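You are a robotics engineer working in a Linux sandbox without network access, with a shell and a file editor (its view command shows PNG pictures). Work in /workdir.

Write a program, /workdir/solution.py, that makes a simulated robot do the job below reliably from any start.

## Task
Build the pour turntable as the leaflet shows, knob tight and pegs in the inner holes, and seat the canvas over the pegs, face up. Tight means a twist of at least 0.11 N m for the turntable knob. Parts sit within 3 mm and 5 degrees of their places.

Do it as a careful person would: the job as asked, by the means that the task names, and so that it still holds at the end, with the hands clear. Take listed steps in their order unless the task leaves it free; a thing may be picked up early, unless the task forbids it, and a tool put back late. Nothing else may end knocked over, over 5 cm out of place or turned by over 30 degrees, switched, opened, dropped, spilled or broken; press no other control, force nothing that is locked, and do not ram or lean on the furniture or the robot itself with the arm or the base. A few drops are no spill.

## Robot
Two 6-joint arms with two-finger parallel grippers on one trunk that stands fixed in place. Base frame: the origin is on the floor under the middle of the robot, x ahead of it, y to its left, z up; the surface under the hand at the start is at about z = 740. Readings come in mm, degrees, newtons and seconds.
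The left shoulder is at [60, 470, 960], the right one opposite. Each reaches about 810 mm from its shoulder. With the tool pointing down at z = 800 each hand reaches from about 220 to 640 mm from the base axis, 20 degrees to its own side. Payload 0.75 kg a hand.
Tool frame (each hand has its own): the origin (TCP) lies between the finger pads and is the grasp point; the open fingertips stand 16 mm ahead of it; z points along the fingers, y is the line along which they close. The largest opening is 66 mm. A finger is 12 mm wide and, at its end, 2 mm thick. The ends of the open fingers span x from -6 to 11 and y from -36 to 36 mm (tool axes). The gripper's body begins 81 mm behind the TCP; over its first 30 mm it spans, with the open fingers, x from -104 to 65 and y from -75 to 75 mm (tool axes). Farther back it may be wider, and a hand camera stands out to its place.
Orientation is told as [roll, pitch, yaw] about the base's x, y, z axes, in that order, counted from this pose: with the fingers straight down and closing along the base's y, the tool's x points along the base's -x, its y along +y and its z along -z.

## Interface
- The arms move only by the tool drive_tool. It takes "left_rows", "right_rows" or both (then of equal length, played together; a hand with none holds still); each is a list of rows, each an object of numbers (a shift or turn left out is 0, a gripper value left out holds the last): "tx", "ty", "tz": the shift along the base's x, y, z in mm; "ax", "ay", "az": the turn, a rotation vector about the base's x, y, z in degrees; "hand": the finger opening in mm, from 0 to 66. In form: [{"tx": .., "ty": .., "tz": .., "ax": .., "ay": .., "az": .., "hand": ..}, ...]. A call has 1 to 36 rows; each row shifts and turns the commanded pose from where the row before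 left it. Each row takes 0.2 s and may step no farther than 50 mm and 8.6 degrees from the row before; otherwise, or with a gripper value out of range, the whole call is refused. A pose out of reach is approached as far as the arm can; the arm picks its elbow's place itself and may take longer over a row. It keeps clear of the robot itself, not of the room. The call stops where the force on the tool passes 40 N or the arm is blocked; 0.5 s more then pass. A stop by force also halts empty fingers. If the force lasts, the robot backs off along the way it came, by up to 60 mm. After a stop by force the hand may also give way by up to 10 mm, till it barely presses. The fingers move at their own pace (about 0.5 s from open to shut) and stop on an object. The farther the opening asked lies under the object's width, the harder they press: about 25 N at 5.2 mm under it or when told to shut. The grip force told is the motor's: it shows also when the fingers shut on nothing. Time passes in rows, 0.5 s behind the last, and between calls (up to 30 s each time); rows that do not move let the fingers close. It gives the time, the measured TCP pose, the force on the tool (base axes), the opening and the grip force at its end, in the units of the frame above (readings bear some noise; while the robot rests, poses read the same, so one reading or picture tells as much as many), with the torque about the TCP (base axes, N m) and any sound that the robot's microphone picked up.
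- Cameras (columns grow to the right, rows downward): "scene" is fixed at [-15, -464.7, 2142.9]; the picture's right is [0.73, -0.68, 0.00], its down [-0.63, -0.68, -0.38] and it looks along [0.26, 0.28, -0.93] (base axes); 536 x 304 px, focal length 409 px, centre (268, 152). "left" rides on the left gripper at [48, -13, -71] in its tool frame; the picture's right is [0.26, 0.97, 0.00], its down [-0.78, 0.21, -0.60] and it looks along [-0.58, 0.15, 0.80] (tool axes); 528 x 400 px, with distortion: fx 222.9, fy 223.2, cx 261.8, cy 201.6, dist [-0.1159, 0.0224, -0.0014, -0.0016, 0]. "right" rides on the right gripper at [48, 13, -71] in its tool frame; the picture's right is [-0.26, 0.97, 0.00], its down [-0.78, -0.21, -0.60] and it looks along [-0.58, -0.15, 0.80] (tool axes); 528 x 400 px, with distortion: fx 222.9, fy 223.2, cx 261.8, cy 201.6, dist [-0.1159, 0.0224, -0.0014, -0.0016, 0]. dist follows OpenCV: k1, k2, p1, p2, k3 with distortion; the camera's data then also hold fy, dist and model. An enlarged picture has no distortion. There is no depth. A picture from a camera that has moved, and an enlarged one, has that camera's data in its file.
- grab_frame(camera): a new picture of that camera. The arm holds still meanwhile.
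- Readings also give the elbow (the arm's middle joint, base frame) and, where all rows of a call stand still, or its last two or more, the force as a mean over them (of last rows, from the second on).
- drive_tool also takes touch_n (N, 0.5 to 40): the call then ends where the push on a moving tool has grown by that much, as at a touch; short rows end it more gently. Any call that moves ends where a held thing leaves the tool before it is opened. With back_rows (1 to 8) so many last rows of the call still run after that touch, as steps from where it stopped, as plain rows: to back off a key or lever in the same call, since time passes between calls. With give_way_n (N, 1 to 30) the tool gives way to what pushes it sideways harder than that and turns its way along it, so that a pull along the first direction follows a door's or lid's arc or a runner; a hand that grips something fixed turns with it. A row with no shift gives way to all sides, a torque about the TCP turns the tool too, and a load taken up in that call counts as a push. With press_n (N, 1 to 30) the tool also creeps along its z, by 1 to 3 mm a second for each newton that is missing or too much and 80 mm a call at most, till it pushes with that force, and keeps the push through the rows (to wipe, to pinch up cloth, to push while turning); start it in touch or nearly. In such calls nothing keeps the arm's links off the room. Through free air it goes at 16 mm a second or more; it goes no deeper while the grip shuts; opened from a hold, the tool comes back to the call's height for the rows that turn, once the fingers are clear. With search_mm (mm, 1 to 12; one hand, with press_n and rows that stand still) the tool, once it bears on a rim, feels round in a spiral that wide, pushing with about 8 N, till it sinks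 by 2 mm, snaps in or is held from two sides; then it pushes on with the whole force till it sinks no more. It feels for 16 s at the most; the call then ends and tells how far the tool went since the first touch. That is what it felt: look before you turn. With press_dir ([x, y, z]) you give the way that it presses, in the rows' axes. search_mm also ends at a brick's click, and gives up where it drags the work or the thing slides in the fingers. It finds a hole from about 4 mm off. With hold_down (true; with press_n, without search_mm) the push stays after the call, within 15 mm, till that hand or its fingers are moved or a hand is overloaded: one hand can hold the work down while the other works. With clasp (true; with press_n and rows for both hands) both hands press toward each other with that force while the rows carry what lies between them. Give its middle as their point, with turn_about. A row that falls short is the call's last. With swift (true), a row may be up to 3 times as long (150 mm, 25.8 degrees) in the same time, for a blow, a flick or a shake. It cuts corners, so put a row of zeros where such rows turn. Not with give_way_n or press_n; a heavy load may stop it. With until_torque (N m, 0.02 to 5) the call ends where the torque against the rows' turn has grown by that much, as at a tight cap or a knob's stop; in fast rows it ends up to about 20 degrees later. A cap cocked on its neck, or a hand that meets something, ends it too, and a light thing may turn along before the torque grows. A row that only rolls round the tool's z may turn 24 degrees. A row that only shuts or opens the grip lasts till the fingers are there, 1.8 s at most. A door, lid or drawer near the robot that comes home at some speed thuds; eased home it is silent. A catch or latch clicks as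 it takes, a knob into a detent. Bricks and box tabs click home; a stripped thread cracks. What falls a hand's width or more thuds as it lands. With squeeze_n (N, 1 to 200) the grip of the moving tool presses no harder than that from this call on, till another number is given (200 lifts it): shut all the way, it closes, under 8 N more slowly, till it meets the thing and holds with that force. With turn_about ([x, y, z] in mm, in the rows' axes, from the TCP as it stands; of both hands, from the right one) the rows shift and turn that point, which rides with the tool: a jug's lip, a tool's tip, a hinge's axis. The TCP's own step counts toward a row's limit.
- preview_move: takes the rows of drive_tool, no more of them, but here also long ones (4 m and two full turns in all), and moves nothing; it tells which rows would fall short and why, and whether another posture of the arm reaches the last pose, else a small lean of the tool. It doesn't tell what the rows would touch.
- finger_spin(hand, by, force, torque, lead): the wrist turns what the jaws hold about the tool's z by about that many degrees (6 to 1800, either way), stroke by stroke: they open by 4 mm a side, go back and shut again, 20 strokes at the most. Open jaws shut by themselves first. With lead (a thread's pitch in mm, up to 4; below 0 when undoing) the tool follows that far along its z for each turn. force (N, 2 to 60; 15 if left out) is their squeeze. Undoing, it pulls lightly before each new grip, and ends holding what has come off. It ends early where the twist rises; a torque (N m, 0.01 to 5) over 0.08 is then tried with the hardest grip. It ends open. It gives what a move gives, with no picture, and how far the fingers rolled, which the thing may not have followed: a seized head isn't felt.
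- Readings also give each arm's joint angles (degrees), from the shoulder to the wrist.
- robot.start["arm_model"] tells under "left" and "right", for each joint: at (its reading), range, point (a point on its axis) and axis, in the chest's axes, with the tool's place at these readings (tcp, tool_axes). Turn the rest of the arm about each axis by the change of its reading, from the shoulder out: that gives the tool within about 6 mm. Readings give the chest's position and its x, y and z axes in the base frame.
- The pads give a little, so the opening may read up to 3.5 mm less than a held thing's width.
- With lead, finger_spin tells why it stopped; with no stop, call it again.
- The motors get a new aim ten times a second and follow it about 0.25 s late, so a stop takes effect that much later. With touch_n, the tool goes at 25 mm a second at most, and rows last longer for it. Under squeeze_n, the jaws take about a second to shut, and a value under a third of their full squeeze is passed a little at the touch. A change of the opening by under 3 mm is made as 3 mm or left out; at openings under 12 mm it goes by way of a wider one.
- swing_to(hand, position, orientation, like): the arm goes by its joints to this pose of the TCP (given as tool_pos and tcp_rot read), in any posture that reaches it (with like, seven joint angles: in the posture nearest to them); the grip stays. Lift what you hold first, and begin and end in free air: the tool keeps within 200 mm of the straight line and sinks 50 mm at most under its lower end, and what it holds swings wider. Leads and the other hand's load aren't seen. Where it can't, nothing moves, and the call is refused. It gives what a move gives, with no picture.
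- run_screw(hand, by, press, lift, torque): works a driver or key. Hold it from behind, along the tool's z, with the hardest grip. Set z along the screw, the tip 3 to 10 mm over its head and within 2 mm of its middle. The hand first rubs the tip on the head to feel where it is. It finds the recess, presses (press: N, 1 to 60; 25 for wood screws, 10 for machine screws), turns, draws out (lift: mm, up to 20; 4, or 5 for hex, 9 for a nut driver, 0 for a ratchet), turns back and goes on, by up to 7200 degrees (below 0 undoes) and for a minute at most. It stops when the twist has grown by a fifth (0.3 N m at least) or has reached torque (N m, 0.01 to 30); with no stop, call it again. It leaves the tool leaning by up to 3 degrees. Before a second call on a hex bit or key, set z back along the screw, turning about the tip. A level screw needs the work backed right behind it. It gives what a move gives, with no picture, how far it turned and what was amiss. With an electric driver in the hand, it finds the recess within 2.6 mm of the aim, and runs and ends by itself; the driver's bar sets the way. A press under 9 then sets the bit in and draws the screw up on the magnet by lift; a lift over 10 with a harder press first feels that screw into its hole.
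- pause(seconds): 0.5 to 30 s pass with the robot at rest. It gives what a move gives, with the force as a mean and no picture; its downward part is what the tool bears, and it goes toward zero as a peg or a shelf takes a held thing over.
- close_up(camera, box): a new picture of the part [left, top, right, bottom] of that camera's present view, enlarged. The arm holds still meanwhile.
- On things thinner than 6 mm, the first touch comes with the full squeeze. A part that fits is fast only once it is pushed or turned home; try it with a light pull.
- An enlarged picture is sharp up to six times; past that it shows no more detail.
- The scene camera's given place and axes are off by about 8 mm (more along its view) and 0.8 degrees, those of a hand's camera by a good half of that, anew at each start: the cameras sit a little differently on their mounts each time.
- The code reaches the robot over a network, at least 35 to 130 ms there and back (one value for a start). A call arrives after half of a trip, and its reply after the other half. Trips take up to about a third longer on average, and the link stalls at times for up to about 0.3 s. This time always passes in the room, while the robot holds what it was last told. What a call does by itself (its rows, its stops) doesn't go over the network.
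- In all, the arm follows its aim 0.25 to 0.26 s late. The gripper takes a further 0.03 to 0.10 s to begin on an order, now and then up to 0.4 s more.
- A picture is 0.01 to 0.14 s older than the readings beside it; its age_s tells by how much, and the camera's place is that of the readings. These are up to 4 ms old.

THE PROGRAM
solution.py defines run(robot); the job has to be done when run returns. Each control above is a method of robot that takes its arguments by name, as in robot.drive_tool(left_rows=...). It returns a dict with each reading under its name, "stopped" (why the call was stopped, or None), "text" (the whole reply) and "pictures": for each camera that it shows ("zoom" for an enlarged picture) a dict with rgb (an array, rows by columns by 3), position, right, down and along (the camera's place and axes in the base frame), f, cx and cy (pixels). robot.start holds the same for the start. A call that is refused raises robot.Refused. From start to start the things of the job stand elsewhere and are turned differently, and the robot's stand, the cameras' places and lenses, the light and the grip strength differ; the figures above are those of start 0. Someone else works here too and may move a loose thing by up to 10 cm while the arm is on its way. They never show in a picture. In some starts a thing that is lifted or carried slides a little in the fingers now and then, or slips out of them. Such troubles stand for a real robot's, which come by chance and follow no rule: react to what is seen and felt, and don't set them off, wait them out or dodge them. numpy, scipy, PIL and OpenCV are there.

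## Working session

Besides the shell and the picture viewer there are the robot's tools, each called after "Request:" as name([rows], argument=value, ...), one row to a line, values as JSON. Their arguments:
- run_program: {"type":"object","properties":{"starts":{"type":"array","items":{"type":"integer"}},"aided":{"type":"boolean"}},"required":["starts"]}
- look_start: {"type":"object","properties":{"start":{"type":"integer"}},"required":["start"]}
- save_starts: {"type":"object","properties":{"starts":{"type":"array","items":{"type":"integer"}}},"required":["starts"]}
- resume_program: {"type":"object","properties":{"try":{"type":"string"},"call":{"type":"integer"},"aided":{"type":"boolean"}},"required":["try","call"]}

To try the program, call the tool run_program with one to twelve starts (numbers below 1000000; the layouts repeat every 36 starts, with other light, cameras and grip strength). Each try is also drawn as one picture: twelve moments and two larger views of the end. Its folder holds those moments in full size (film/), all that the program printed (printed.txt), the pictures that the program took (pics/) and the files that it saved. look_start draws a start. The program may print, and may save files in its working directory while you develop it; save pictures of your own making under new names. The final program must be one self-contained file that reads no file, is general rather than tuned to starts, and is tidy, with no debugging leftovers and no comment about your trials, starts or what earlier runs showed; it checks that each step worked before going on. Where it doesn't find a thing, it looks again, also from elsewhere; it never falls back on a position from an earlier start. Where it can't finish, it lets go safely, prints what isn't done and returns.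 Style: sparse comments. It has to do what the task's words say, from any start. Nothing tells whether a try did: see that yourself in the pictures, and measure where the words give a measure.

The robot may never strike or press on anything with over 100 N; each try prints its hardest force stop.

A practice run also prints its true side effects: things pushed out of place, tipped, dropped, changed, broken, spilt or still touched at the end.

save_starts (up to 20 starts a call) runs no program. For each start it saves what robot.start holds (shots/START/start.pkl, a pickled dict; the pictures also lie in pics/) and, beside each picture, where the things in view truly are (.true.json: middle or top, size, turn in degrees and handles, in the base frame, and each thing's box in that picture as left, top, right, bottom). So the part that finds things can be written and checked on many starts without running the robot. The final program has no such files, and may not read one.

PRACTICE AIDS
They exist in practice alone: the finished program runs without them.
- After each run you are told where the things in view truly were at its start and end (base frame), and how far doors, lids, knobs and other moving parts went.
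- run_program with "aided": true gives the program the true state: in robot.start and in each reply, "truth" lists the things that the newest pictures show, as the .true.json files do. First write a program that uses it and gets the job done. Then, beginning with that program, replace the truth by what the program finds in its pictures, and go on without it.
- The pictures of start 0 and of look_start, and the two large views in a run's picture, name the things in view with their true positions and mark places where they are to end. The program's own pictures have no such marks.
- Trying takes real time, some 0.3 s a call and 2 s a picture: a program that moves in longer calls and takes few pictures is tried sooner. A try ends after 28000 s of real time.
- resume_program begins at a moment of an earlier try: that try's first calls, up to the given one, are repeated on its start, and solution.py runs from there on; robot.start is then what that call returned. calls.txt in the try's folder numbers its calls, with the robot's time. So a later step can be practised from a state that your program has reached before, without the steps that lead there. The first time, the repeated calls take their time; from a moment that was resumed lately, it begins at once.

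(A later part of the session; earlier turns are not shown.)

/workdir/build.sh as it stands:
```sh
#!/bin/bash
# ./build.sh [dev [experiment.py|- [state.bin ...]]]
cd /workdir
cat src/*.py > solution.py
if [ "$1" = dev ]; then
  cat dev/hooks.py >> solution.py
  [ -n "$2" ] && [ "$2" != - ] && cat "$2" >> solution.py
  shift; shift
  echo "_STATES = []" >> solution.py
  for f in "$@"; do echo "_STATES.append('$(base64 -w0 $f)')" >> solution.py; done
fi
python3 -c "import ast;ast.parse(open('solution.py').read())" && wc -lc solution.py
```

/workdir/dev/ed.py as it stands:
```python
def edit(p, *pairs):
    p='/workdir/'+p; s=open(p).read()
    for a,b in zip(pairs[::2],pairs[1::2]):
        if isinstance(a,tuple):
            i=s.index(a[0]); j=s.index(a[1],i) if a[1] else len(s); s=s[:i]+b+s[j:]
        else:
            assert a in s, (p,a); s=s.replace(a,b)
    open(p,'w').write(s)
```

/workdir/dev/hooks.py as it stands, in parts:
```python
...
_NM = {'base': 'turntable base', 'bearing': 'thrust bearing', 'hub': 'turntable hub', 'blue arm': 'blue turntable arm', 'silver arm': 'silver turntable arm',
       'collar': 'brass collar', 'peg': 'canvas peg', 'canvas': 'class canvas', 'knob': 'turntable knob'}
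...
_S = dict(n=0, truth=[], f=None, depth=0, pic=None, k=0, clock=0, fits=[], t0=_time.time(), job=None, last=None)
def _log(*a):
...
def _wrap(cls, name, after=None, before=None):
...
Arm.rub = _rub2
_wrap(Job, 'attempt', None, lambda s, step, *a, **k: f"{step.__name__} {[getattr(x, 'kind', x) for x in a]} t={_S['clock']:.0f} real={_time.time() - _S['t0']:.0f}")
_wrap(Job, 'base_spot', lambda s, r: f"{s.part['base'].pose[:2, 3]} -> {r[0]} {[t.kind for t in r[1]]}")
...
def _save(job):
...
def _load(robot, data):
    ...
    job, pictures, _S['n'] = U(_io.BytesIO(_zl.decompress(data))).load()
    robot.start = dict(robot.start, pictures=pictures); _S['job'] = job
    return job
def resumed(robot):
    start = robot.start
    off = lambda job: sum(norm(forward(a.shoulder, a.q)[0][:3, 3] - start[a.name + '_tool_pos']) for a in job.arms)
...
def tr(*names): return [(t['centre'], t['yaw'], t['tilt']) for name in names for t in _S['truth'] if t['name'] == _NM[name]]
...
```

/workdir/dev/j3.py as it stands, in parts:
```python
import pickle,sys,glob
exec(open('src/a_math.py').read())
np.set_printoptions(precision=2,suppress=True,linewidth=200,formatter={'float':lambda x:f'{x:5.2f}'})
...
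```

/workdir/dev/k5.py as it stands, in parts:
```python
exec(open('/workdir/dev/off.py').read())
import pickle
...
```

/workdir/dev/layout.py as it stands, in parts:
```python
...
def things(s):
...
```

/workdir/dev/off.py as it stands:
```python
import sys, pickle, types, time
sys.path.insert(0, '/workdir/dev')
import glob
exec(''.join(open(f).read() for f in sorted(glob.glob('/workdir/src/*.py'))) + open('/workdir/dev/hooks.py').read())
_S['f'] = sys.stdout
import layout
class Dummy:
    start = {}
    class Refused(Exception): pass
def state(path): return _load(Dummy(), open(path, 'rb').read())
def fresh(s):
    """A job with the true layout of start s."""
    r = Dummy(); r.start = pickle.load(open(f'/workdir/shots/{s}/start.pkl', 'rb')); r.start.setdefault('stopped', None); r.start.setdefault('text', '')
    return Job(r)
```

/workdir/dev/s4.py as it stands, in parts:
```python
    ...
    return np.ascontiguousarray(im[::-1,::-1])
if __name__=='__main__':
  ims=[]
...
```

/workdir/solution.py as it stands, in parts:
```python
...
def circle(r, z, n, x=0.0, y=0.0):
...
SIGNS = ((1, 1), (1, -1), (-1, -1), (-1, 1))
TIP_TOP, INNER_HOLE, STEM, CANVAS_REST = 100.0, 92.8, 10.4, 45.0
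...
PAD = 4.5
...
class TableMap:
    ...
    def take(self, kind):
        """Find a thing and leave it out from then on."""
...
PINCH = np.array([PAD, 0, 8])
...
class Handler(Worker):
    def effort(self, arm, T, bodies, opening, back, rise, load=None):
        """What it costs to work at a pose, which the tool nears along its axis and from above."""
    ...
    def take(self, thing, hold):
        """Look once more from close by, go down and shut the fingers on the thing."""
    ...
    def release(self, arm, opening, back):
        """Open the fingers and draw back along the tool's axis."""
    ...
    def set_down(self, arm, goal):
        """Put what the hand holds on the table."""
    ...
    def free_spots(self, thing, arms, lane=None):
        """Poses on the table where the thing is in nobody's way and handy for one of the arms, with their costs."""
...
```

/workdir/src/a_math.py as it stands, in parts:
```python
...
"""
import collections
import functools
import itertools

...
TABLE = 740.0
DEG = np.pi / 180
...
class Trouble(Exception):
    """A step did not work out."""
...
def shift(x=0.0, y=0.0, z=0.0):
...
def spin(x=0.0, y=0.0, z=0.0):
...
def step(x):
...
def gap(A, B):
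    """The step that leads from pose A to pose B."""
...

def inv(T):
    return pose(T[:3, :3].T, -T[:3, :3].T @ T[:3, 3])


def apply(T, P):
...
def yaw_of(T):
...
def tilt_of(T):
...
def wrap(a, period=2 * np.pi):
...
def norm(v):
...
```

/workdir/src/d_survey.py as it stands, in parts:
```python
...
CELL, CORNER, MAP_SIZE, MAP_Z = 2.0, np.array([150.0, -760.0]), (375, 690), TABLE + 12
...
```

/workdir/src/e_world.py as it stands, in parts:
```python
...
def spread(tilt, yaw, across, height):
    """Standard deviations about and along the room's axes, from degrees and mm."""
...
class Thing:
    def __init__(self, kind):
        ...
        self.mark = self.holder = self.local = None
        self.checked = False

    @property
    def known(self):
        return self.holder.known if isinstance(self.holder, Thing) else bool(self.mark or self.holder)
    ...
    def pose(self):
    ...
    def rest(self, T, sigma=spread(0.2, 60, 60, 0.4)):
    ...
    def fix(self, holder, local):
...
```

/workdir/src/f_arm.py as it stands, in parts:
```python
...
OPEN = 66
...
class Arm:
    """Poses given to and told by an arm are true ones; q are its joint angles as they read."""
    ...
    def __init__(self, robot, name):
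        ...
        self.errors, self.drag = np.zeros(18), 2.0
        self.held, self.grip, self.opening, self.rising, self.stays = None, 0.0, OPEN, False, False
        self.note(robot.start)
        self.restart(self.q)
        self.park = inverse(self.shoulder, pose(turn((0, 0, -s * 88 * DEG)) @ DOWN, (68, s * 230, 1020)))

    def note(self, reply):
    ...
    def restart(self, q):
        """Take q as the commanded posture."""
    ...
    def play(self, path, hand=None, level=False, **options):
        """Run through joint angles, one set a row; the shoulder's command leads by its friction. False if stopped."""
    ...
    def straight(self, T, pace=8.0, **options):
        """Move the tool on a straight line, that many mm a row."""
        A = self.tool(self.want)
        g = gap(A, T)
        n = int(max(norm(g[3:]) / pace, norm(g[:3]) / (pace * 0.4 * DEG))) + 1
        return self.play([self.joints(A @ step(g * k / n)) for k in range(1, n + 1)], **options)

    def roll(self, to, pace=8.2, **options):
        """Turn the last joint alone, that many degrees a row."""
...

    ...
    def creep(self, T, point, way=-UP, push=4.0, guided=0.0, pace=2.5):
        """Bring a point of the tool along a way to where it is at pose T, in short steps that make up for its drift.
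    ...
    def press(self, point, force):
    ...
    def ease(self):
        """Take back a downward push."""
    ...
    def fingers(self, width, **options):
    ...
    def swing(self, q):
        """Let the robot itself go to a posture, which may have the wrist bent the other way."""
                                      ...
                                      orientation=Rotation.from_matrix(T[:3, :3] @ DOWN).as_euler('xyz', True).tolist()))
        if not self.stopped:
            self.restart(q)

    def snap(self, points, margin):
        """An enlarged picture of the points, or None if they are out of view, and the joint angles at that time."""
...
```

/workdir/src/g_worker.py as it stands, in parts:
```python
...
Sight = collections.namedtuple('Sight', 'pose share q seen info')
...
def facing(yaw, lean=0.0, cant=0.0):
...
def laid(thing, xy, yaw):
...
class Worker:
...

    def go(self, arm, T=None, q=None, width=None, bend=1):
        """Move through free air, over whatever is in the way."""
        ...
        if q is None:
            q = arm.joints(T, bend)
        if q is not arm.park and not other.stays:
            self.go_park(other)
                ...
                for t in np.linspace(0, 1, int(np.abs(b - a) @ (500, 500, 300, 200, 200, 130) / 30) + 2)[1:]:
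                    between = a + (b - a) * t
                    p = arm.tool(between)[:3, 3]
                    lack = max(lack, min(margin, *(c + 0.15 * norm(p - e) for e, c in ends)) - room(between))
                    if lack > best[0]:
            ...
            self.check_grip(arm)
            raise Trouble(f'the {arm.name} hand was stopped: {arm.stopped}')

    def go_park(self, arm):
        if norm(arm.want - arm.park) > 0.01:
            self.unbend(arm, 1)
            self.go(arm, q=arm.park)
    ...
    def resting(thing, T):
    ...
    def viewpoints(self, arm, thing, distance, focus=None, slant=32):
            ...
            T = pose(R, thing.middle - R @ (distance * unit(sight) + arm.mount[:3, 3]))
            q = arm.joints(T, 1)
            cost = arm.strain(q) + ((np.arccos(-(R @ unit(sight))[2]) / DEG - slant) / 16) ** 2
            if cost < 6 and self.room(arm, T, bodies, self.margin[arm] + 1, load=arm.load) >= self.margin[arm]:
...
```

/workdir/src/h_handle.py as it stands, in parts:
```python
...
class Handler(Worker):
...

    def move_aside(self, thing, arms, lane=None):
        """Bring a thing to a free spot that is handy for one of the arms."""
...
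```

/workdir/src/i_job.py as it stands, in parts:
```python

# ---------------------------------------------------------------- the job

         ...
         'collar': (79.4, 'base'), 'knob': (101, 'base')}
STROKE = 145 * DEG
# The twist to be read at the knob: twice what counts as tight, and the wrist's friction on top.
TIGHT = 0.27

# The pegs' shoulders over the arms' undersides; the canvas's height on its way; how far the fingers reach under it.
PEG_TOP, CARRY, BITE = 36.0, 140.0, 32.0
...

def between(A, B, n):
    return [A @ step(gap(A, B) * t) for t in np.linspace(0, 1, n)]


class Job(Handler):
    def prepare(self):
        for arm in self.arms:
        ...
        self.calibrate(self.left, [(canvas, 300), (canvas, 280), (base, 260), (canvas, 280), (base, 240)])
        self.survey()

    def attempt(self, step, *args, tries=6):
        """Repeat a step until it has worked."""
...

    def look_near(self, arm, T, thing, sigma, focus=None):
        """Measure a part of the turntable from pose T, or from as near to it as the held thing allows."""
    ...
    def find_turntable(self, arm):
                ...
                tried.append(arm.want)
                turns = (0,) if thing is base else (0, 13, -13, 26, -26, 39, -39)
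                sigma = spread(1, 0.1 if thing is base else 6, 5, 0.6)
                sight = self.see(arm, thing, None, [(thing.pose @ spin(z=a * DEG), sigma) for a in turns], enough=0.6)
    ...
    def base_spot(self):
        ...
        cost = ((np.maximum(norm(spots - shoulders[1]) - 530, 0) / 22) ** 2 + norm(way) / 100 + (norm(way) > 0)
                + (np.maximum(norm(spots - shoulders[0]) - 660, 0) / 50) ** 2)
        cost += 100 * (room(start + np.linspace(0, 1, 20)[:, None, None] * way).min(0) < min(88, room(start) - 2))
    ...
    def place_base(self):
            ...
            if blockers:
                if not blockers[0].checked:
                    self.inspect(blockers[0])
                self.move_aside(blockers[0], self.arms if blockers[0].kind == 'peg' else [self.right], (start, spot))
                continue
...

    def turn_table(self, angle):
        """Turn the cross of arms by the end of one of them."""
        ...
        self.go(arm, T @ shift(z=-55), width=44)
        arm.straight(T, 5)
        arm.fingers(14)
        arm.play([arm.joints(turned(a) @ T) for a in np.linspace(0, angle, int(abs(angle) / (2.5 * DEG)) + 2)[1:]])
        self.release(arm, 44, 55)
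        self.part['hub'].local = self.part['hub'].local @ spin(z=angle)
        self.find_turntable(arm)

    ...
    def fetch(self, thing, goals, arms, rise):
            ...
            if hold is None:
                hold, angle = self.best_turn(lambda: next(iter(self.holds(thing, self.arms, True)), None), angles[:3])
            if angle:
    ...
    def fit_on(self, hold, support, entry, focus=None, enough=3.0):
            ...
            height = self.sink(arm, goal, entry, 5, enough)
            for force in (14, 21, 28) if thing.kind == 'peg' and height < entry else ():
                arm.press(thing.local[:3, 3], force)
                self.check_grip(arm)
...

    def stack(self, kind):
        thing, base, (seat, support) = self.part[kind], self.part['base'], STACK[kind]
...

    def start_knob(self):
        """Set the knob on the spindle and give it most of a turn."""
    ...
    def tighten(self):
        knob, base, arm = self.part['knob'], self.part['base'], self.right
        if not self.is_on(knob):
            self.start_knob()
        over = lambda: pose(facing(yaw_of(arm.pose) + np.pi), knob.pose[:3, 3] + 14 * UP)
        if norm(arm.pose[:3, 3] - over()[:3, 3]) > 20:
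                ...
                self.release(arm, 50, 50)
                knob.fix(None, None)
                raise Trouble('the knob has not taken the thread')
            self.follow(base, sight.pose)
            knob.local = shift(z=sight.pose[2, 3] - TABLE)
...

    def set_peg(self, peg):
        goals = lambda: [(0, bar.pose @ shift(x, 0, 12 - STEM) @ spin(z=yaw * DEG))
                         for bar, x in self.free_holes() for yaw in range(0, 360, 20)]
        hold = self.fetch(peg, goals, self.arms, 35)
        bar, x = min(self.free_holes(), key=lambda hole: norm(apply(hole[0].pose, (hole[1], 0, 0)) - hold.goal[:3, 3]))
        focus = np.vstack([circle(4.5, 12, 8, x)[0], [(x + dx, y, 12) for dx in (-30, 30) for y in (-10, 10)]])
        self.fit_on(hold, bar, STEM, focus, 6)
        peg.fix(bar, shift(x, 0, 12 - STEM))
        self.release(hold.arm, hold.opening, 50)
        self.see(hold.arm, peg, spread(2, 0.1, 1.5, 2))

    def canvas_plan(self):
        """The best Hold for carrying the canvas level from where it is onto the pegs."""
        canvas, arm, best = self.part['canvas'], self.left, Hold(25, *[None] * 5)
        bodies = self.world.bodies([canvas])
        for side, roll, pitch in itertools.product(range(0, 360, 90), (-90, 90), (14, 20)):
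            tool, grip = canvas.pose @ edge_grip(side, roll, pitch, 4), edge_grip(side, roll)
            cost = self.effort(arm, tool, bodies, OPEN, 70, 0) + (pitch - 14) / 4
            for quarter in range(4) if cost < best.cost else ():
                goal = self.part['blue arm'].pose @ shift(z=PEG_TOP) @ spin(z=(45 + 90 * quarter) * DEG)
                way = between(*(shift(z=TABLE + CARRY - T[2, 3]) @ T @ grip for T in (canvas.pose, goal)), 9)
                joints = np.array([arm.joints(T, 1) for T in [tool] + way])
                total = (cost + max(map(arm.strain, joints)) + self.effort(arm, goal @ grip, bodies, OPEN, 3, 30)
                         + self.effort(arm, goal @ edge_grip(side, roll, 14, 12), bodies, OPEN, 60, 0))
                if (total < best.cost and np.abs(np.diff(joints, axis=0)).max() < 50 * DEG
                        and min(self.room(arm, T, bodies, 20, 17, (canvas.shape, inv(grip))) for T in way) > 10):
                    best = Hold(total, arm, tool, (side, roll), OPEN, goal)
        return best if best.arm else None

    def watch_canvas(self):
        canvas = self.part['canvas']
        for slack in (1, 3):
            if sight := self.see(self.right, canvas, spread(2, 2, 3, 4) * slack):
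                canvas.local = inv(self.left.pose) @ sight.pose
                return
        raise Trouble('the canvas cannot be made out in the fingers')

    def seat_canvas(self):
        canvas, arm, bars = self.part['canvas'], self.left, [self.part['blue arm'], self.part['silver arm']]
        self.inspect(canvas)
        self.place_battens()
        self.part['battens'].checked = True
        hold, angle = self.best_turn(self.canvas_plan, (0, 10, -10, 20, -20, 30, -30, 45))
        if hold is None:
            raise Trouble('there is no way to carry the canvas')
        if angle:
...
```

```bash
cd /workdir
python3 - <<'E'
exec(open('/workdir/dev/ed.py').read())
edit('src/a_math.py', "import collections\n", "import collections\nimport contextlib\n",
"def inv(T):", '''def between(A, B, n):
    return [A @ step(gap(A, B) * t) for t in np.linspace(0, 1, n)]


def inv(T):''')
edit('src/f_arm.py',
"        self.held, self.grip, self.opening, self.rising, self.stays = None, 0.0, OPEN, False, False\n",
"        self.held, self.grip, self.opening = None, 0.0, OPEN\n        self.rising = self.stays = self.adrift = False\n",
"            self.restart(self.q)\n        return reply", "            self.restart(self.q)\n            self.adrift = True  # only a swing tells the commanded pose exactly again\n        return reply",
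"        if not self.stopped:\n            self.restart(q)\n", "        if not self.stopped:\n            self.restart(q)\n            self.adrift = False\n",
('        A = self.tool(self.want)\n        g = gap(A, T)', '    def roll('),
'''        A = self.tool(self.want)
        g = gap(A, T)
        n = int(max(norm(g[3:]) / pace, norm(g[:3]) / (pace * 0.4 * DEG))) + 2
        return self.play([self.joints(P) for P in between(A, T, n)[1:]], **options)

''')
edit('src/g_worker.py',
"""            raise Trouble(f'the {arm.name} hand was stopped: {arm.stopped}')
""", """            raise Trouble(f'the {arm.name} hand was stopped: {arm.stopped}')
        if arm.adrift and room(q) > 12:
            with contextlib.suppress(self.robot.Refused):
                arm.swing(q)
""",
"                    between = a + (b - a) * t\n                    p = arm.tool(between)[:3, 3]\n", "                    posture = a + (b - a) * t\n                    p = arm.tool(posture)[:3, 3]\n",
"- room(between))", "- room(posture))",
"    def go(self, arm, T=None, q=None, width=None, bend=1):", "    def go(self, arm, T=None, q=None, width=None):",
"            q = arm.joints(T, bend)\n", "            q = arm.joints(T, 1)\n",
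)
edit('src/i_job.py',
('# The pegs\' shoulders over', 'class Job'), '\n',
"class Job(Handler):\n", "class Builder(Handler):\n",
"        self.survey()\n\n    def attempt", "        self.part['battens'].checked = True\n        self.survey()\n\n    def attempt",
('    def attempt(', '    def look_near'), '',
"""                turns = (0,) if thing is base else (0, 13, -13, 26, -26, 39, -39)
""", """                widest = 0 if thing is base else 84 if thing.kind != 'hub' and not self.is_on(self.part['silver arm']) else 36
                turns = sorted(range(-widest, widest + 1, 12), key=abs)
""",
"""        arm.straight(T, 5)
        arm.fingers(14)
        arm.play([arm.joints(turned(a) @ T) for a in np.linspace(0, angle, int(abs(angle) / (2.5 * DEG)) + 2)[1:]])
        self.release(arm, 44, 55)
        self.part['hub'].local = self.part['hub'].local @ spin(z=angle)
""", """        arm.straight(T @ shift(z=-30), 5)
        if arm.creep(T, PINCH, T[:3, 2], pace=3) < 3 and arm.fingers(14) > 16.5:
            start = arm.tool(arm.want)
            arm.play([arm.joints(turned(a) @ start) for a in np.linspace(0, angle, int(abs(angle) / (2.5 * DEG)) + 2)[1:]])
            self.part['hub'].local = self.part['hub'].local @ spin(z=wrap(yaw_of(arm.pose) - yaw_of(T)))
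        self.release(arm, 44, 55)
""",
"""            for force in (14, 21, 28) if thing.kind == 'peg' and height < entry else ():
""", """            for force in (14, 21) if thing.kind == 'peg' and height < entry else ():
""",
('    def stack(self, kind):', '    def start_knob'), '''    def fell_at(self, thing, place):
        return thing.mark is not None and norm(thing.pose[:2, 3] - place[:2]) < 12

    def confirm(self, arm, thing):
        """See a part that should now be on the turntable, from elsewhere too if need be."""
        tried = []
        for again in (False, True, True):
            if again and self.go_view(arm, thing, 190, unlike=tried):
                tried.append(arm.want)
            if sight := self.see(arm, thing, spread(1.5, 0.1 if thing.kind in ROUND else 2, 2.5, 2.5)):
                return sight
        thing.fix(None, None)
        thing.checked = False
        raise Trouble(f'the {thing.kind} is not on the turntable')

    def stack(self, kind):
        thing, base, arm, (seat, support) = self.part[kind], self.part['base'], self.right, STACK[kind]
        holder = self.part['hub'] if 'arm' in kind else base
        if not base.checked:
            self.find_turntable(arm)
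        if self.fell_at(thing, base.pose[:3, 3]):
            goal = thing.pose
            self.go_view(arm, thing, 220)
        else:
            hold = self.fetch(thing, lambda: self.seats(kind), [arm], TIP_TOP - seat + 25)
            goal = self.fit_on(hold, self.part[support], TIP_TOP - seat)
        thing.fix(holder, inv(holder.pose) @ shift(*base.pose[:2, 3], TABLE + seat) @ spin(z=yaw_of(goal)))
        thing.checked = True
        if arm.held:
            self.release(arm, arm.opening, TIP_TOP - seat + 20)
        seen = self.confirm(arm, thing).pose
        if seen[2, 3] - TABLE - seat > 4 or tilt_of(seen) > 5 * DEG:
            thing.local = inv(holder.pose) @ seen
            raise Trouble(f'the {kind} has not gone all the way down')

''',
"""        if not self.is_on(knob):
            self.start_knob()
""", """        if self.fell_at(knob, base.pose[:3, 3]):
            knob.fix(base, shift(z=STACK['knob'][0]))
        if not self.is_on(knob):
            self.start_knob()
""",
"""                knob.fix(None, None)
                raise""", """                knob.fix(None, None)
                knob.checked = False
                raise""",
('    def set_peg(self, peg):', None), '''    def set_peg(self, peg):
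        place = lambda hole: apply(hole[0].pose, (hole[1], 0, 0))
        hole = next((hole for hole in self.free_holes() if self.fell_at(peg, place(hole))), None)
        if hole:
            arm = min(self.arms, key=lambda arm: norm(place(hole) - arm.shoulder))
            self.go_view(arm, peg, 200)
        else:
            goals = lambda: [(0, bar.pose @ shift(x, 0, 12 - STEM) @ spin(z=yaw * DEG))
                             for bar, x in self.free_holes() for yaw in range(0, 360, 20)]
            hold = self.fetch(peg, goals, self.arms, 35)
            arm, hole = hold.arm, min(self.free_holes(), key=lambda hole: norm(place(hole) - hold.goal[:3, 3]))
            self.fit_on(hold, hole[0], STEM, around_hole(hole[1]), 6)
        peg.fix(hole[0], shift(hole[1], 0, 12 - STEM))
        if arm.held:
            self.release(arm, arm.opening, 50)
        self.press_home(arm, peg)

    def press_home(self, arm, peg):
        """Measure a peg against the arm that it is in, and press it again while it stands proud or askew."""
        bar, local = peg.holder, peg.local
        for force in (20, 28, None):
            sight = self.confirm(arm, peg)
            below = self.see(arm, bar, spread(1, 3, 1.5, 0.6), focus=around_hole(local[0, 3]))
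            if below:
                self.follow(bar, below.pose)
            off, info = gap((below or bar).pose @ local, sight.pose)[3:], sight.info[3:, 3:]
            proud = info[2] @ off / info[2, 2] if below else off[2] - 2
            if proud < 2.2 and tilt_of(sight.pose) < 4 * DEG:
                return
            holds = self.holds(peg, self.arms)
            if force is None or not holds:
                raise Trouble('a peg does not go home')
            arm = holds[0].arm
            self.take(peg, holds[0])
            arm.press(peg.local[:3, 3], force)
            arm.ease()
            peg.fix(bar, local)
            self.release(arm, arm.opening, 50)

    def set_pegs(self):
        """Set the pegs one by one; one that gives trouble waits until the others are in."""
        for peg in [peg for peg in self.pegs if self.is_on(peg) and peg.doubtful]:
            arm = min(self.arms, key=lambda arm: norm(peg.middle - arm.shoulder))
            self.go_view(arm, peg, 190)
            self.press_home(arm, peg)
            peg.doubtful = False
        while loose := [peg for peg in self.pegs if not self.is_on(peg)]:
            peg = min(loose, key=lambda peg: (peg.doubtful, not peg.known, peg.known and -peg.pose[1, 3]))
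            peg.doubtful = True
            self.set_peg(peg)
            peg.doubtful = False
''',
"\n\nclass Builder", '''
def around_hole(x):
    return np.vstack([circle(4.5, 12, 8, x)[0], [(x + dx, y, 12) for dx in (-30, 30) for y in (-10, 10)]])


class Builder''',
"# ---------------------------------------------------------------- the job", "# ---------------------------------------------------------------- building the turntable",
"STROKE = 145 * DEG\n", "ROUND = ('bearing', 'collar', 'peg')\nSTROKE = 145 * DEG\n",
)
edit('src/e_world.py', "        self.checked = False\n\n    @property\n    def known", "        self.checked = self.doubtful = False\n\n    @property\n    def known")
open('src/j_canvas.py', 'w').write('''

# ---------------------------------------------------------------- the canvas

# The pegs' shoulders over the arms' undersides; the canvas's height on its way; how far the fingers reach under it.
PEG_TOP, CARRY, BITE = 36.0, 140.0, 32.0
PINS = np.array([(s, t, 0) for s, t in SIGNS]) * INNER_HOLE / np.sqrt(2)
EdgeHold = collections.namedtuple('EdgeHold', 'cost side roll pitch home goal')


def edge_grip(side, roll, pitch=0, under=None):
    """The tool's pose, from the canvas, at the middle of an edge: shut, or open with a finger so far under the edge."""
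    edge = spin(z=side * DEG) @ shift(x=-101.5, z=8.5 if under is None else -under)
    lower_finger = shift(x=0 if under is None else -OPEN / 2)
    return edge @ pose(facing(0, (pitch - 90) * DEG)) @ lower_finger @ spin(z=roll * DEG) @ shift(x=-PAD, z=BITE - 16)


def carried(T):
    return shift(*T[:2, 3], TABLE + CARRY) @ spin(z=yaw_of(T))


def is_seated(T, goal, within):
    off = apply(inv(goal) @ T, PINS)
    return np.abs(off[:, 2]).max() < within and norm(off.mean(0)[:2]) < within


class Job(Builder):
    """The left hand carries the canvas by an edge while the right hand's camera watches from above."""

    edge = None

    def canvas_plan(self):
        """The best EdgeHold for carrying the canvas level from where it is onto the pegs."""
        canvas, arm, best = self.part['canvas'], self.left, EdgeHold(25, *[None] * 5)
        bodies = self.world.bodies([canvas])
        for side, roll, pitch in itertools.product(range(0, 360, 90), (-90, 90), (14, 20)):
            tool, grip = canvas.pose @ edge_grip(side, roll, pitch, 4), edge_grip(side, roll)
            cost = self.effort(arm, tool, bodies, OPEN, 70, 0) + (pitch - 14) / 4
            for quarter in range(4) if cost < best.cost else ():
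                goal = self.part['blue arm'].pose @ shift(z=PEG_TOP) @ spin(z=(45 + 90 * quarter) * DEG)
                way = between(carried(canvas.pose) @ grip, carried(goal) @ grip, 9)
                joints = np.array([arm.joints(T, 1) for T in [tool] + way])
                total = (cost + max(map(arm.strain, joints)) + self.effort(arm, goal @ grip, bodies, OPEN, 3, 30)
                         + self.effort(arm, goal @ edge_grip(side, roll, 14, 12), bodies, OPEN, 60, 0))
                if (total < best.cost and np.abs(np.diff(joints, axis=0)).max() < 50 * DEG
                        and min(self.room(arm, T, bodies, 20, 17, (canvas.shape, inv(grip))) for T in way) > 10):
                    best = EdgeHold(total, side, roll, pitch, canvas.pose, goal)
        return None if best.goal is None else best

    def line_up(self):
        """Turn the cross until the canvas can be brought onto it."""
        for _ in range(4):
            edge, angle = self.best_turn(self.canvas_plan, (0, 10, -10, 20, -20, 30, -30, 40, -40))
            if edge is None:
                break
            if not angle:
                return edge
            self.turn_table(angle)
        raise Trouble('there is no way to carry the canvas to the pegs')

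    def lift_canvas(self):
        canvas, arm, edge = self.part['canvas'], self.left, self.edge
        opened, grip = edge_grip(edge.side, edge.roll, edge.pitch, 4), edge_grip(edge.side, edge.roll)
        for back in (110, 60):
            self.go(arm, canvas.pose @ opened @ shift(z=-back), width=OPEN)
            sight = self.see(arm, canvas, spread(1, 1, 2, 2))
            if sight is None or norm(gap(canvas.pose, sight.pose)[3:]) > 15:
                canvas.checked = False
                raise Trouble('the canvas is no longer where it was')
            if canvas.mark:
                self.learn(arm, canvas, sight)
        T = sight.pose @ opened
        if arm.creep(T, PINCH, T[:3, 2], pace=4) > 5 or not 9 < arm.fingers(0) < 20:
            self.release(arm, OPEN, 70)
            canvas.checked = False
            raise Trouble('the fingers did not get hold of the canvas')
        canvas.fix(arm, inv(grip))
        arm.held, arm.grip = canvas, 12
        self.carry(sight.pose, 5)

    def carry(self, T, pace=8):
        """Take the canvas to the height for carrying, above pose T."""
        arm = self.left
        moved = arm.straight(carried(T) @ inv(arm.held.local), pace)
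        self.check_grip(arm)
        if not moved:
            raise Trouble(f'the left hand was stopped: {arm.stopped}')

    def watch_canvas(self):
        canvas = self.part['canvas']
        for slack in (1, 3):
            if sight := self.see(self.right, canvas, spread(2, 2, 3, 4) * slack):
                canvas.local = inv(canvas.holder.pose) @ sight.pose
                return sight.pose
        raise Trouble('the canvas cannot be made out')

    def measure_seat(self):
        """The canvas's place on the pegs, as the right hand's camera has it."""
        sights = [self.see(self.right, self.part[kind], spread(1, 3, 1.5, 0.6)) for kind in ('blue arm', 'silver arm')]
        if not all(sights):
            self.part['base'].checked = False
            raise Trouble('the turntable is no longer as it was')
        yaw = yaw_of(self.edge.goal)
        yaw += np.mean([wrap(yaw_of(sight.pose) - yaw - np.pi / 4, np.pi / 2) for sight in sights])
        return shift(*np.mean([apply(sight.pose, (0, 0, PEG_TOP)) for sight in sights], axis=0)) @ spin(z=yaw)

    def lower_canvas(self, goal):
        canvas, arm = self.part['canvas'], self.left
        for offset in ((0, 0), (1.5, 1.5), (-1.5, -1.5), (1.5, -1.5), (-1.5, 1.5)):
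            self.carry(goal)
            for height in (22, 13, -2):
                self.watch_canvas()
                arm.creep(shift(*offset, height) @ goal @ inv(canvas.local), canvas.local[:3, 3], guided=9 * (height < 0), pace=2)
                self.check_grip(arm)
            if is_seated(self.watch_canvas(), goal, 3.5):
                return
        raise Trouble('the canvas does not go down over the pegs')

    def seat_canvas(self):
        canvas, bar, arm = self.part['canvas'], self.part['blue arm'], self.left
        if not self.is_on(canvas):
            if not self.part['base'].checked:
                self.find_turntable(self.right)
            self.inspect(canvas)
            self.edge = self.line_up()
        self.go_view(self.right, bar, 290, slant=10)
        self.right.stays = True
        self.lift_canvas()
        self.carry(self.edge.home)
        goal = self.measure_seat()
        self.lower_canvas(goal)
        canvas.fix(bar, inv(bar.pose) @ canvas.pose)
        arm.held = None
        arm.fingers(OPEN)
        arm.straight(canvas.pose @ edge_grip(self.edge.side, self.edge.roll, 14, 12), 5)
        arm.straight(arm.tool(arm.want) @ shift(z=-60))
        if not is_seated(self.watch_canvas(), goal, 3):
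            raise Trouble('the canvas does not lie flat on the pegs')

    def lay_canvas_back(self):
        canvas, arm, edge = self.part['canvas'], self.left, self.edge
        self.carry(canvas.pose)
        self.carry(edge.home)
        arm.straight(edge.home @ edge_grip(edge.side, edge.roll, edge.pitch, 4), 3)
        canvas.rest(edge.home)
        self.release(arm, OPEN, 70)

    def empty_hands(self):
        """Put down whatever a step that went wrong has left in the hands."""
        for arm in self.arms:
            thing = arm.held
            if thing is self.part['canvas']:
                self.lay_canvas_back()
            elif thing:
                bodies, spots = self.world.bodies(), self.free_spots(thing, [arm])
                costs = [cost + self.effort(arm, T @ inv(thing.local), bodies, arm.opening, 30, 45) for cost, T in spots]
                if min(costs, default=np.inf) == np.inf:
                    raise Trouble(f'there is no room to put the {thing.kind} down')
                self.set_down(arm, spots[np.argmin(costs)][1])
        self.right.stays = False

    def attempt(self, step, tries):
        """Repeat a step until it has worked."""
        for left in reversed(range(tries)):
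            try:
                self.empty_hands()
                return step()
            except (Trouble, self.robot.Refused) as trouble:
                if not left:
                    raise
                print(f'Trying again: {trouble}.')

    def steps(self):
        return ([('looking the table over', self.prepare, 3), ('placing the base', self.place_base, 6)]
                + [(f'fitting the {kind}', functools.partial(self.stack, kind), 6) for kind in STACK if kind != 'knob']
                + [('tightening the knob', self.tighten, 6), ('setting the pegs', self.set_pegs, 12),
                   ('seating the canvas', self.seat_canvas, 6)])

    def finish(self):
        """Let go of everything and take the hands out of the way."""
        for action in [self.empty_hands] * 2 + [functools.partial(self.go_park, arm) for arm in self.arms]:
            with contextlib.suppress(Trouble, self.robot.Refused):
                action()


def run(robot):
    job = Job(robot)
    steps = job.steps()
    try:
        while steps:
            job.attempt(*steps[0][1:])
            steps.pop(0)
        print('The turntable is built and the canvas is seated.')
    except (Trouble, robot.Refused) as trouble:
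        print(f'Stopped: {trouble}. Not done: {", ".join(name for name, _, _ in steps)}.')
    finally:
        job.finish()
''')
edit('dev/hooks.py',
"""lambda s, step, *a, **k: f"{step.__name__} {[getattr(x, 'kind', x) for x in a]} t={_S['clock']:.0f} real={_time.time() - _S['t0']:.0f}")""",
"""lambda s, step, *a, **k: f"{getattr(step, '__name__', None) or step.args} t={_S['clock']:.0f} real={_time.time() - _S['t0']:.0f}")
_wrap(Job, 'set_peg', None, lambda s, peg: _save(s) or '')
_wrap(Job, 'measure_seat', lambda s, r: f"{r[:3, 3]} {yaw_of(r) / DEG:.1f} {tr('blue arm', 'peg')}")
_is_seated = is_seated
def is_seated(T, goal, within):
    r = _is_seated(T, goal, within); _log('seated', r, gap(goal, T) * (57.3, 57.3, 57.3, 1, 1, 1), tr('canvas', 'base')); return r
_wrap(Arm, 'swing', lambda s, r, q: s.name)""",
"    robot.start = dict(robot.start, pictures=pictures); _S['job'] = job\n", """    robot.start = dict(robot.start, pictures=pictures); _S['job'] = job
    for a in job.arms: a.__dict__.setdefault('adrift', True)
    for t in job.world.things: t.__dict__.setdefault('doubtful', False)
""")
E
sed -i "s/            if proud < 2.2 and tilt_of(sight.pose) < 4 \* DEG:/            _log('PROUD', round(proud, 1), off, round(tilt_of(sight.pose) \/ DEG, 1))  # DEV\n&/" src/i_job.py
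./build.sh dev && python3 -m pyflakes solution.py 2>/dev/null | head; sed -n 1,30p src/i_job.py
```

```text
  2301 116158 solution.py


# ---------------------------------------------------------------- building the turntable

# Height of each part's underside on the spindle, and the part that it is lined up with.
STACK = {'bearing': (29, 'base'), 'hub': (40.7, 'base'), 'blue arm': (67.4, 'hub'), 'silver arm': (67.4, 'blue arm'),
         'collar': (79.4, 'base'), 'knob': (101, 'base')}
ROUND = ('bearing', 'collar', 'peg')
STROKE = 145 * DEG
# The twist to be read at the knob: twice what counts as tight, and the wrist's friction on top.
TIGHT = 0.27

def around_hole(x):
    return np.vstack([circle(4.5, 12, 8, x)[0], [(x + dx, y, 12) for dx in (-30, 30) for y in (-10, 10)]])


class Builder(Handler):
    def prepare(self):
        for arm in self.arms:
            arm.glide([arm.joints(shift(z=max(1020 - arm.pose[2, 3], 0)) @ arm.pose), arm.park], hand=OPEN)
        for arm in self.arms:
            arm.swing(arm.park)
        base, canvas, hub = (self.part[kind] for kind in ('base', 'canvas', 'hub'))
        self.search([base, canvas])
        self.calibrate(self.right, [(base, 240), (base, 220), (base, 240), (base, 200), (base, 240)])
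        self.calibrate(self.left, [(canvas, 300), (canvas, 280), (base, 260), (canvas, 280), (base, 240)])
        self.part['battens'].checked = True
        self.survey()

    def look_near(self, arm, T, thing, sigma, focus=None):
```

```bash
cd /workdir && nproc && ls src && python3 - <<'E'
exec(open('/workdir/dev/ed.py').read())
edit('src/i_job.py', "TIGHT = 0.27\n\ndef", "TIGHT = 0.27\n\n\ndef", "base, canvas, hub = (self.part[kind] for kind in ('base', 'canvas', 'hub'))", "base, canvas = self.part['base'], self.part['canvas']")
E
cat > dev/dry.py <<'E'
"""Plan-level dry run: python3 dev/dry.py layout..."""
exec(open('/workdir/dev/off.py').read())
import io
_S['f'] = io.StringIO(); _save = lambda job: None
def setup(s):
    job = fresh(s); job.survey = lambda: None
    st = job.robot.start['pictures']['scene']
    xy = np.moveaxis(np.indices(MAP_SIZE), 0, -1) * CELL + CORNER
    job.table_top = REF.table_top
    pegs = list(job.pegs); inv_nm = {v: k for k, v in _NM.items()}
    for t in layout.things(s):
        k = inv_nm.get(t['name']); x, y, z = t['centre']
        if 'leaflet' in t['name']:
            job.part['leaflet'].rest(shift(x, y, TABLE) @ spin(z=wrap(t['yaw'] * DEG + np.pi / 2, np.pi)) @ shift(x=-100))
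        elif k == 'peg':
            p = pegs.pop(); p.rest(laid(p, (x, y), (t['yaw'] - 90) * DEG) if t['tilt'] else shift(x, y, z - 22))
        elif k: job.part[k].rest(shift(x, y, 785 if k == 'canvas' else TABLE) @ spin(z=t['yaw'] * DEG))
    for p in pegs: job.pegs.remove(p); job.world.things.remove(p)
    job.place_battens(); job.part['rack'].rest(shift(*job.part['canvas'].pose[:2, 3] - (181, 0), TABLE) @ spin(z=np.pi / 2))
    for t in job.world.things: t.checked = True
    return job
REF = state(sorted(glob.glob('/workdir/runs/029_start11/state*'))[-1])
def dry(s):
    job = setup(s); out = []; t0 = time.time()
    def take(thing, hold): thing.fix(hold.arm, inv(hold.arm.pose) @ hold.goal); hold.arm.held = None
    def pick(thing, hold): out.append(f"{thing.kind[:4]}:{hold.arm.name[0]}{hold.cost:.0f}"); job.cur = thing
    def set_down(arm, goal): job.cur.rest(job.resting(job.cur, goal)); job.cur.checked = True; out[-1] = f'aside({out[-1]})'
    def turn_table(angle):
        go = job.go
        class Done(Exception): pass
        def stop(*a, **k): raise Done
        job.go = stop
        try: Job.turn_table(job, angle)
        except Done: pass
        job.go = go; job.part['hub'].local = job.part['hub'].local @ spin(z=angle); out.append(f'turn{angle / DEG:.0f}')
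    job.pick, job.set_down, job.turn_table = pick, set_down, turn_table
    job.inspect = lambda t: setattr(t, 'checked', True)
    job.fit_on = lambda hold, *a: hold.goal
    job.press_home = job.go_view = lambda *a, **k: None
    job.confirm = lambda arm, thing: Sight(thing.pose, 1, 0, 0, 0)
    base = job.part['base']
    try:
        for _ in range(8):
            start, (spot, blockers) = base.pose[:2, 3], job.base_spot()
            if norm(spot - start) < 12: break
            if blockers: job.move_aside(blockers[0], job.arms if blockers[0].kind == 'peg' else [job.right], (start, spot)); continue
            hold = job.plan(base, [(8 * (1 - share), shift(*(spot - start) * share) @ base.pose) for share in (1, 0.7, 0.4)], job.arms, 0, limit=40)
            if hold is None: raise Trouble('base')
            out.append(f'slide:{hold.arm.name[0]}{hold.cost:.0f}'); base.rest(hold.goal); base.checked = True
        out.append(f"base{base.pose[:2, 3].astype(int).tolist()} R{norm(base.pose[:2, 3] - (60, -470)):.0f} L{norm(base.pose[:2, 3] - (60, 470)):.0f}")
        for kind in list(STACK)[:5]:
            if job.part[kind].known: job.stack(kind)
        knob = job.part['knob']
        if knob.known: job.fetch(knob, lambda: job.seats('knob'), [job.right], 35)
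        knob.fix(base, shift(z=92))
        job.part['hub'].local = job.part['hub'].local @ spin(z=np.random.default_rng(s + SEED).uniform(0, 1.57))
        job.set_pegs()
        e = job.line_up(); out.append(f'canvas {e.cost:.0f}')
    except Exception as e: out.append('FAIL ' + repr(e))
    return f"{s}: {' '.join(out)} [{time.time() - t0:.0f}s]"
SEED = 0
if __name__ == '__main__':
    import multiprocessing as mp
    with mp.Pool() as p:
        for r in p.imap(dry, [int(a) for a in sys.argv[1:]] or range(24)): print(r, flush=True)
E
timeout 570 python3 dev/dry.py
```

```text
2
a_math.py
b_vision.py
c_shapes.py
d_survey.py
e_world.py
f_arm.py
g_worker.py
h_handle.py
i_job.py
j_canvas.py
0: slide:r0 base[416, -122] R498 L691 bear:r1 hub:r0 blue:r3 silv:r4 coll:r6 knob:r0 peg:l2 peg:l4 peg:r3 turn-30 peg:r3 canvas 4 [16s]
1: slide:r0 base[392, -42] R542 L610 bear:r1 hub:r0 blue:r6 silv:r4 coll:r6 knob:r0 peg:l1 peg:l3 peg:l4 peg:r1 canvas 3 [10s]
2: slide:r0 base[424, -114] R509 L688 bear:r0 hub:r0 blue:r3 silv:r4 coll:r7 aside(knob:r2) knob:r0 peg:l2 peg:l5 peg:r1 peg:r3 turn-30 canvas 3 [16s]
3: aside(silv:r1) slide:r0 base[400, -122] R487 L683 bear:r1 hub:r0 blue:r3 silv:r4 coll:r6 knob:r0 peg:l1 peg:r5 peg:l4 peg:r1 canvas 3 [18s]
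4: slide:l0 base[368, -26] R540 L584 bear:r2 hub:r0 blue:r9 silv:r4 coll:r6 knob:r2 peg:l1 peg:l1 turn20 canvas 2 [13s]
5: slide:r0 base[408, -66] R533 L639 bear:r0 hub:r1 blue:r3 silv:r6 coll:r6 aside(knob:r1) knob:r0 peg:l1 peg:l1 peg:l5 peg:l5 turn-30 canvas 3 [14s]
6: aside(blue:r0) slide:r0 base[432, -90] R532 L672 bear:r0 hub:r0 blue:r3 silv:r3 coll:r7 aside(knob:r2) knob:r0 peg:l1 peg:l2 peg:r5 peg:r1 turn-30 canvas 3 [22s]
7: aside(knob:r1) slide:l0 base[400, -50] R540 L621 bear:r1 hub:r0 blue:r3 silv:r4 coll:r6 knob:r0 peg:l2 peg:l4 peg:l5 peg:r1 canvas 2 [29s]
8: aside(coll:r0) slide:r1 base[360, -26] R536 L580 bear:r0 hub:r0 aside(blue:r6) blue:r3 silv:r4 coll:r6 knob:r0 peg:l1 peg:l4 peg:l4 turn90 peg:l1 canvas 4 [29s]
9: slide:r1 base[408, -66] R533 L639 bear:r1 hub:r0 blue:r3 silv:r4 coll:r6 knob:r1 peg:l1 peg:l3 peg:l4 peg:r1 canvas 4 [17s]
10: slide:r1 base[448, -98] R538 L688 bear:r0 hub:r0 blue:r3 silv:r4 coll:r6 knob:r0 peg:l1 peg:l5 turn-60 peg:l3 peg:r5 turn-30 canvas 3 [21s]
11: slide:l0 base[384, -50] R530 L613 bear:r0 hub:r0 blue:r3 silv:r4 coll:r6 knob:r0 peg:l1 aside(peg:l8) peg:l2 peg:l3 peg:r1 turn10 canvas 2 [26s]
12: slide:r0 base[352, -146] R436 L682 bear:r2 hub:r3 blue:r3 silv:r3 coll:r6 knob:r0 peg:l1 peg:l3 peg:r4 peg:r1 turn30 canvas 3 [16s]
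13: aside(knob:r0) slide:l1 base[408, -66] R533 L639 bear:r0 hub:r0 blue:r3 silv:r4 coll:r6 knob:r0 peg:l1 peg:l3 peg:l4 turn30 peg:r1 turn40 canvas 2 [22s]
14: slide:l0 base[336, -18] R530 L561 bear:r0 hub:r0 blue:r3 silv:r3 turn-30 coll:r9 FAIL Trouble('the knob cannot be reached') [22s]
15: aside(peg:r0) slide:r1 base[424, -82] R532 L661 bear:r0 hub:r0 blue:r3 silv:r3 coll:r6 knob:r0 peg:l1 peg:l1 turn30 peg:l4 peg:r1 turn20 canvas 3 [19s]
16: slide:l3 base[304, 6] R535 L524 bear:r0 hub:r0 blue:r3 silv:r4 coll:r6 knob:r0 peg:l9 peg:l5 peg:l1 peg:l1 canvas 2 [19s]
17: base[443, -101] R532 L688 bear:r0 hub:r0 blue:r3 silv:r4 coll:r6 knob:r0 peg:l1 peg:l5 turn-60 peg:l3 peg:r1 turn40 canvas 3 [19s]
18: slide:r0 base[368, -122] R465 L667 bear:r1 hub:r0 blue:r3 silv:r4 coll:r6 knob:r0 peg:l1 peg:l5 peg:r3 turn-30 peg:r2 turn10 canvas 3 [19s]
19: slide:r0 base[384, -50] R530 L613 bear:r0 hub:r0 blue:r3 silv:r3 coll:r7 knob:r0 peg:l1 peg:l1 peg:l4 peg:r1 turn30 canvas 2 [15s]
20: slide:r0 base[416, -66] R538 L643 bear:r0 hub:r0 blue:r6 silv:r4 coll:r8 knob:r3 peg:l1 peg:l3 turn-30 peg:l3 peg:r2 turn10 canvas 2 [36s]
21: slide:r0 base[456, -114] R532 L706 bear:r0 hub:r0 blue:r6 silv:r4 coll:r7 knob:r0 peg:l1 aside(peg:l11) peg:l3 peg:r3 turn30 peg:r1 canvas 4 [33s]
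22: slide:r0 base[392, -66] R523 L630 bear:r1 hub:r0 blue:r3 silv:r4 coll:r6 knob:r0 peg:l1 peg:l3 turn-90 peg:l12 peg:r1 canvas 4 [20s]
23: slide:l3 base[304, -34] R500 L560 bear:r0 hub:r0 blue:r3 silv:r3 coll:r6 aside(knob:r2) knob:r0 peg:l1 peg:l2 peg:l3 peg:l4 turn30 canvas 2 [27s]
```

```bash
cd /workdir && python3 - <<'E'
import sys; sys.path.insert(0,'dev')
import layout
for s in (14, 4):
  print([(t['name'][-9:], t['centre'][:2], t['yaw']) for t in layout.things(s)])
E
```

```text
[('able base', [341.0, 47.0], 172.0), ('t bearing', [536.0, -293.0], 38.0), ('table hub', [476.0, -165.0], 76.0), ('table arm', [267.0, -353.0], 76.0), ('table arm', [590.0, -151.0], 92.0), ('ss collar', [214.0, -85.0], -6.0), ('anvas peg', [284.0, 495.0], 91.0), ('anvas peg', [280.0, 404.0], 178.0), ('anvas peg', [285.0, 329.0], 25.0), ('anvas peg', [265.0, 171.0], 71.0), ('ss canvas', [415.0, 360.0], -90.0), ('able knob', [546.0, 51.0], -82.0), ('e leaflet', [746.0, 74.0], -93.0)]
[('able base', [435.0, 68.0], -120.0), ('t bearing', [635.0, -97.0], 55.0), ('table hub', [435.0, -163.0], 85.0), ('table arm', [234.0, -262.0], -99.0), ('table arm', [305.0, -250.0], -90.0), ('ss collar', [494.0, -263.0], -91.0), ('anvas peg', [275.0, 506.0], -16.0), ('anvas peg', [294.0, 83.0], -139.0), ('ss canvas', [415.0, 360.0], -90.0), ('able knob', [256.0, -23.0], -94.0), ('e leaflet', [691.0, 164.0], -89.0)]
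```

```bash
cd /workdir && python3 - <<'E'
exec(open('/workdir/dev/ed.py').read())
edit('src/h_handle.py', ('    def move_aside(', None), '''    def aside_plan(self, thing, arms, lane=None):
        return self.plan(thing, self.free_spots(thing, arms, lane), self.arms, 45, True, 30)

    def move_aside(self, thing, arms, lane=None):
        """Bring a thing to a free spot that is handy for one of the arms."""
        if not thing.checked:
            self.inspect(thing)
        hold = self.aside_plan(thing, arms, lane)
        if hold is None:
            raise Trouble(f'the {thing.kind} cannot be reached')
        self.pick(thing, hold)
        self.set_down(hold.arm, hold.goal)
''')
edit('src/i_job.py',
"""                if not blockers[0].checked:
                    self.inspect(blockers[0])
""", "",
"""self.best_turn(lambda: next(iter(self.holds(thing, self.arms, True)), None), angles[:3])""", """self.best_turn(lambda: self.aside_plan(thing, arms), (0, 25, -25, 45))""",
"""                + (np.maximum(norm(spots - shoulders[0]) - 660, 0) / 50) ** 2)""", """                + (np.maximum(norm(spots - shoulders[0]) - 660, 0) / 50) ** 2 + (np.maximum(360 - spots[:, 0], 0) / 30) ** 2)""",
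"""    def turn_table(self, angle):""", """    def lay_ready(self):
        \"\"\"Fetch the knob into the right hand's reach while the cross of arms is not yet in the way.\"\"\"
        knob = self.part['knob']
        if knob.known and self.plan(knob, self.seats('knob'), [self.right], 35) is None:
            with contextlib.suppress(Trouble):
                self.move_aside(knob, [self.right])

    def turn_table(self, angle):""",
"""            hold = self.fetch(thing, lambda: self.seats(kind), [arm], TIP_TOP - seat + 25)
            goal = self.fit_on(hold, self.part[support], TIP_TOP - seat)
""", """            hold = self.fetch(thing, lambda: self.seats(kind), self.arms, TIP_TOP - seat + 25)
            arm, goal = hold.arm, self.fit_on(hold, self.part[support], TIP_TOP - seat)
""")
edit('src/j_canvas.py', "('placing the base', self.place_base, 6)]", "('placing the base', self.place_base, 6),\n                 ('laying the knob ready', self.lay_ready, 2)]")
edit('dev/dry.py', "        for kind in list(STACK)[:5]:", "        job.lay_ready()\n        for kind in list(STACK)[:5]:", "SEED = 0", "SEED = 100")
E
timeout 570 python3 dev/dry.py | cut -c1-190 | sed 's/ bear:r[0-2]//; s/ hub:r[0-3]//; s/ blue:r[3-4]//; s/ silv:r[3-4]//; s/ coll:r[6-7]//; s/peg://g'
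```

```text
0: slide:r0 base[416, -122] R498 L691 silv:l3 knob:r0 l1 l5 r3 turn90 turn60 r3 canvas 5 [34s]
1: slide:r0 base[392, -42] R542 L610 blue:r6 knob:r0 l1 l1 turn60 l2 r1 canvas 4 [19s]
2: slide:r0 base[424, -114] R509 L688 aside(knob:r2) knob:r0 l1 l6 r1 r2 canvas 5 [19s]
3: aside(silv:r1) slide:r0 base[400, -122] R487 L683 knob:r0 l1 l4 r7 r1 canvas 5 [23s]
4: slide:l0 base[368, -26] R540 L584 blue:r9 knob:r2 l1 l1 turn30 canvas 2 [14s]
5: slide:r0 base[408, -66] R533 L639 aside(knob:r1) silv:r6 knob:r0 l1 l3 l5 turn60 l3 canvas 2 [19s]
6: aside(blue:r0) slide:r0 base[432, -90] R532 L672 aside(knob:r2) knob:r0 l1 l4 r5 r1 turn10 canvas 3 [24s]
7: aside(knob:r1) slide:l0 base[400, -50] R540 L621 knob:r0 l2 l4 l5 r1 canvas 2 [31s]
8: aside(coll:r0) slide:r1 base[360, -26] R536 L580 aside(blue:r6) knob:r0 l1 l4 l4 turn-60 l3 canvas 3 [32s]
9: slide:r1 base[408, -66] R533 L639 knob:r1 l1 l3 l4 r1 canvas 4 [18s]
10: slide:r1 base[448, -98] R538 L688 knob:r0 l1 l5 turn-60 l3 r6 canvas 5 [20s]
11: slide:l0 base[384, -50] R530 L613 knob:r0 l1 aside(l8) l2 l3 r1 turn10 canvas 2 [52s]
12: slide:r0 base[352, -146] R436 L682 knob:r0 l1 l3 r4 r3 turn40 canvas 3 [16s]
13: aside(knob:r0) slide:l1 base[408, -66] R533 L639 knob:r0 l1 l1 l5 r4 canvas 5 [22s]
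14: slide:r0 base[352, -26] R531 L576 aside(knob:l3) coll:r10 knob:r0 l1 l2 l5 l2 turn30 canvas 2 [25s]
15: aside(r0) slide:r1 base[424, -82] R532 L661 knob:r0 l1 l1 turn30 l4 r1 turn10 canvas 2 [20s]
16: aside(knob:r0) slide:l2 base[424, -74] R538 L655 coll:r8 knob:r0 l6 l7 l6 turn90 l3 canvas 4 [42s]
17: base[443, -101] R532 L688 knob:r0 l1 l5 turn-90 l2 r1 canvas 4 [19s]
18: slide:r0 base[368, -122] R465 L667 knob:r0 l1 l5 r3 r4 turn20 canvas 2 [16s]
19: slide:r0 base[384, -50] R530 L613 knob:r0 l1 l3 l3 r2 canvas 3 [14s]
20: slide:r0 base[416, -66] R538 L643 blue:r6 coll:r8 knob:r3 l1 l2 turn60 l2 turn30 r2 turn20 canvas 2 [44s]
21: slide:r0 base[456, -114] R532 L706 blue:r6 knob:r0 l1 aside(l11) l4 r3 turn30 r2 canvas 3 [60s]
22: slide:r0 base[392, -66] R523 L630 knob:r0 l1 l3 turn90 l12 r2 turn20 canvas 2 [21s]
23: slide:l2 base[368, -34] R534 L591 aside(knob:r2) turn-30 knob:r0 l1 l4 l4 l4 canvas 3 [34s]
```

```bash
cd /workdir && ./build.sh dev && df -h . | tail -1 && du -sh runs && cat > dev/S <<'E'
#!/bin/bash
# short summary of runs: dev/S 032
for d in /workdir/runs/$1_*; do echo "== $(basename $d) $(tail -1 $d/log.txt | cut -c1-60)"; grep -E "TROUBLE|CRASH|STOPPED|REFUSED|FAILED|turn_table|move_aside|rub |seated|thud" $d/log.txt | grep -v "TEXT.*stopped in\|torque grew" | cut -c1-${2:-130}; done
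E
chmod +x dev/S
```

```text
  2313 116672 solution.py
/dev/vda        252G  2.7G   79G   4% /
1.3G	runs
```

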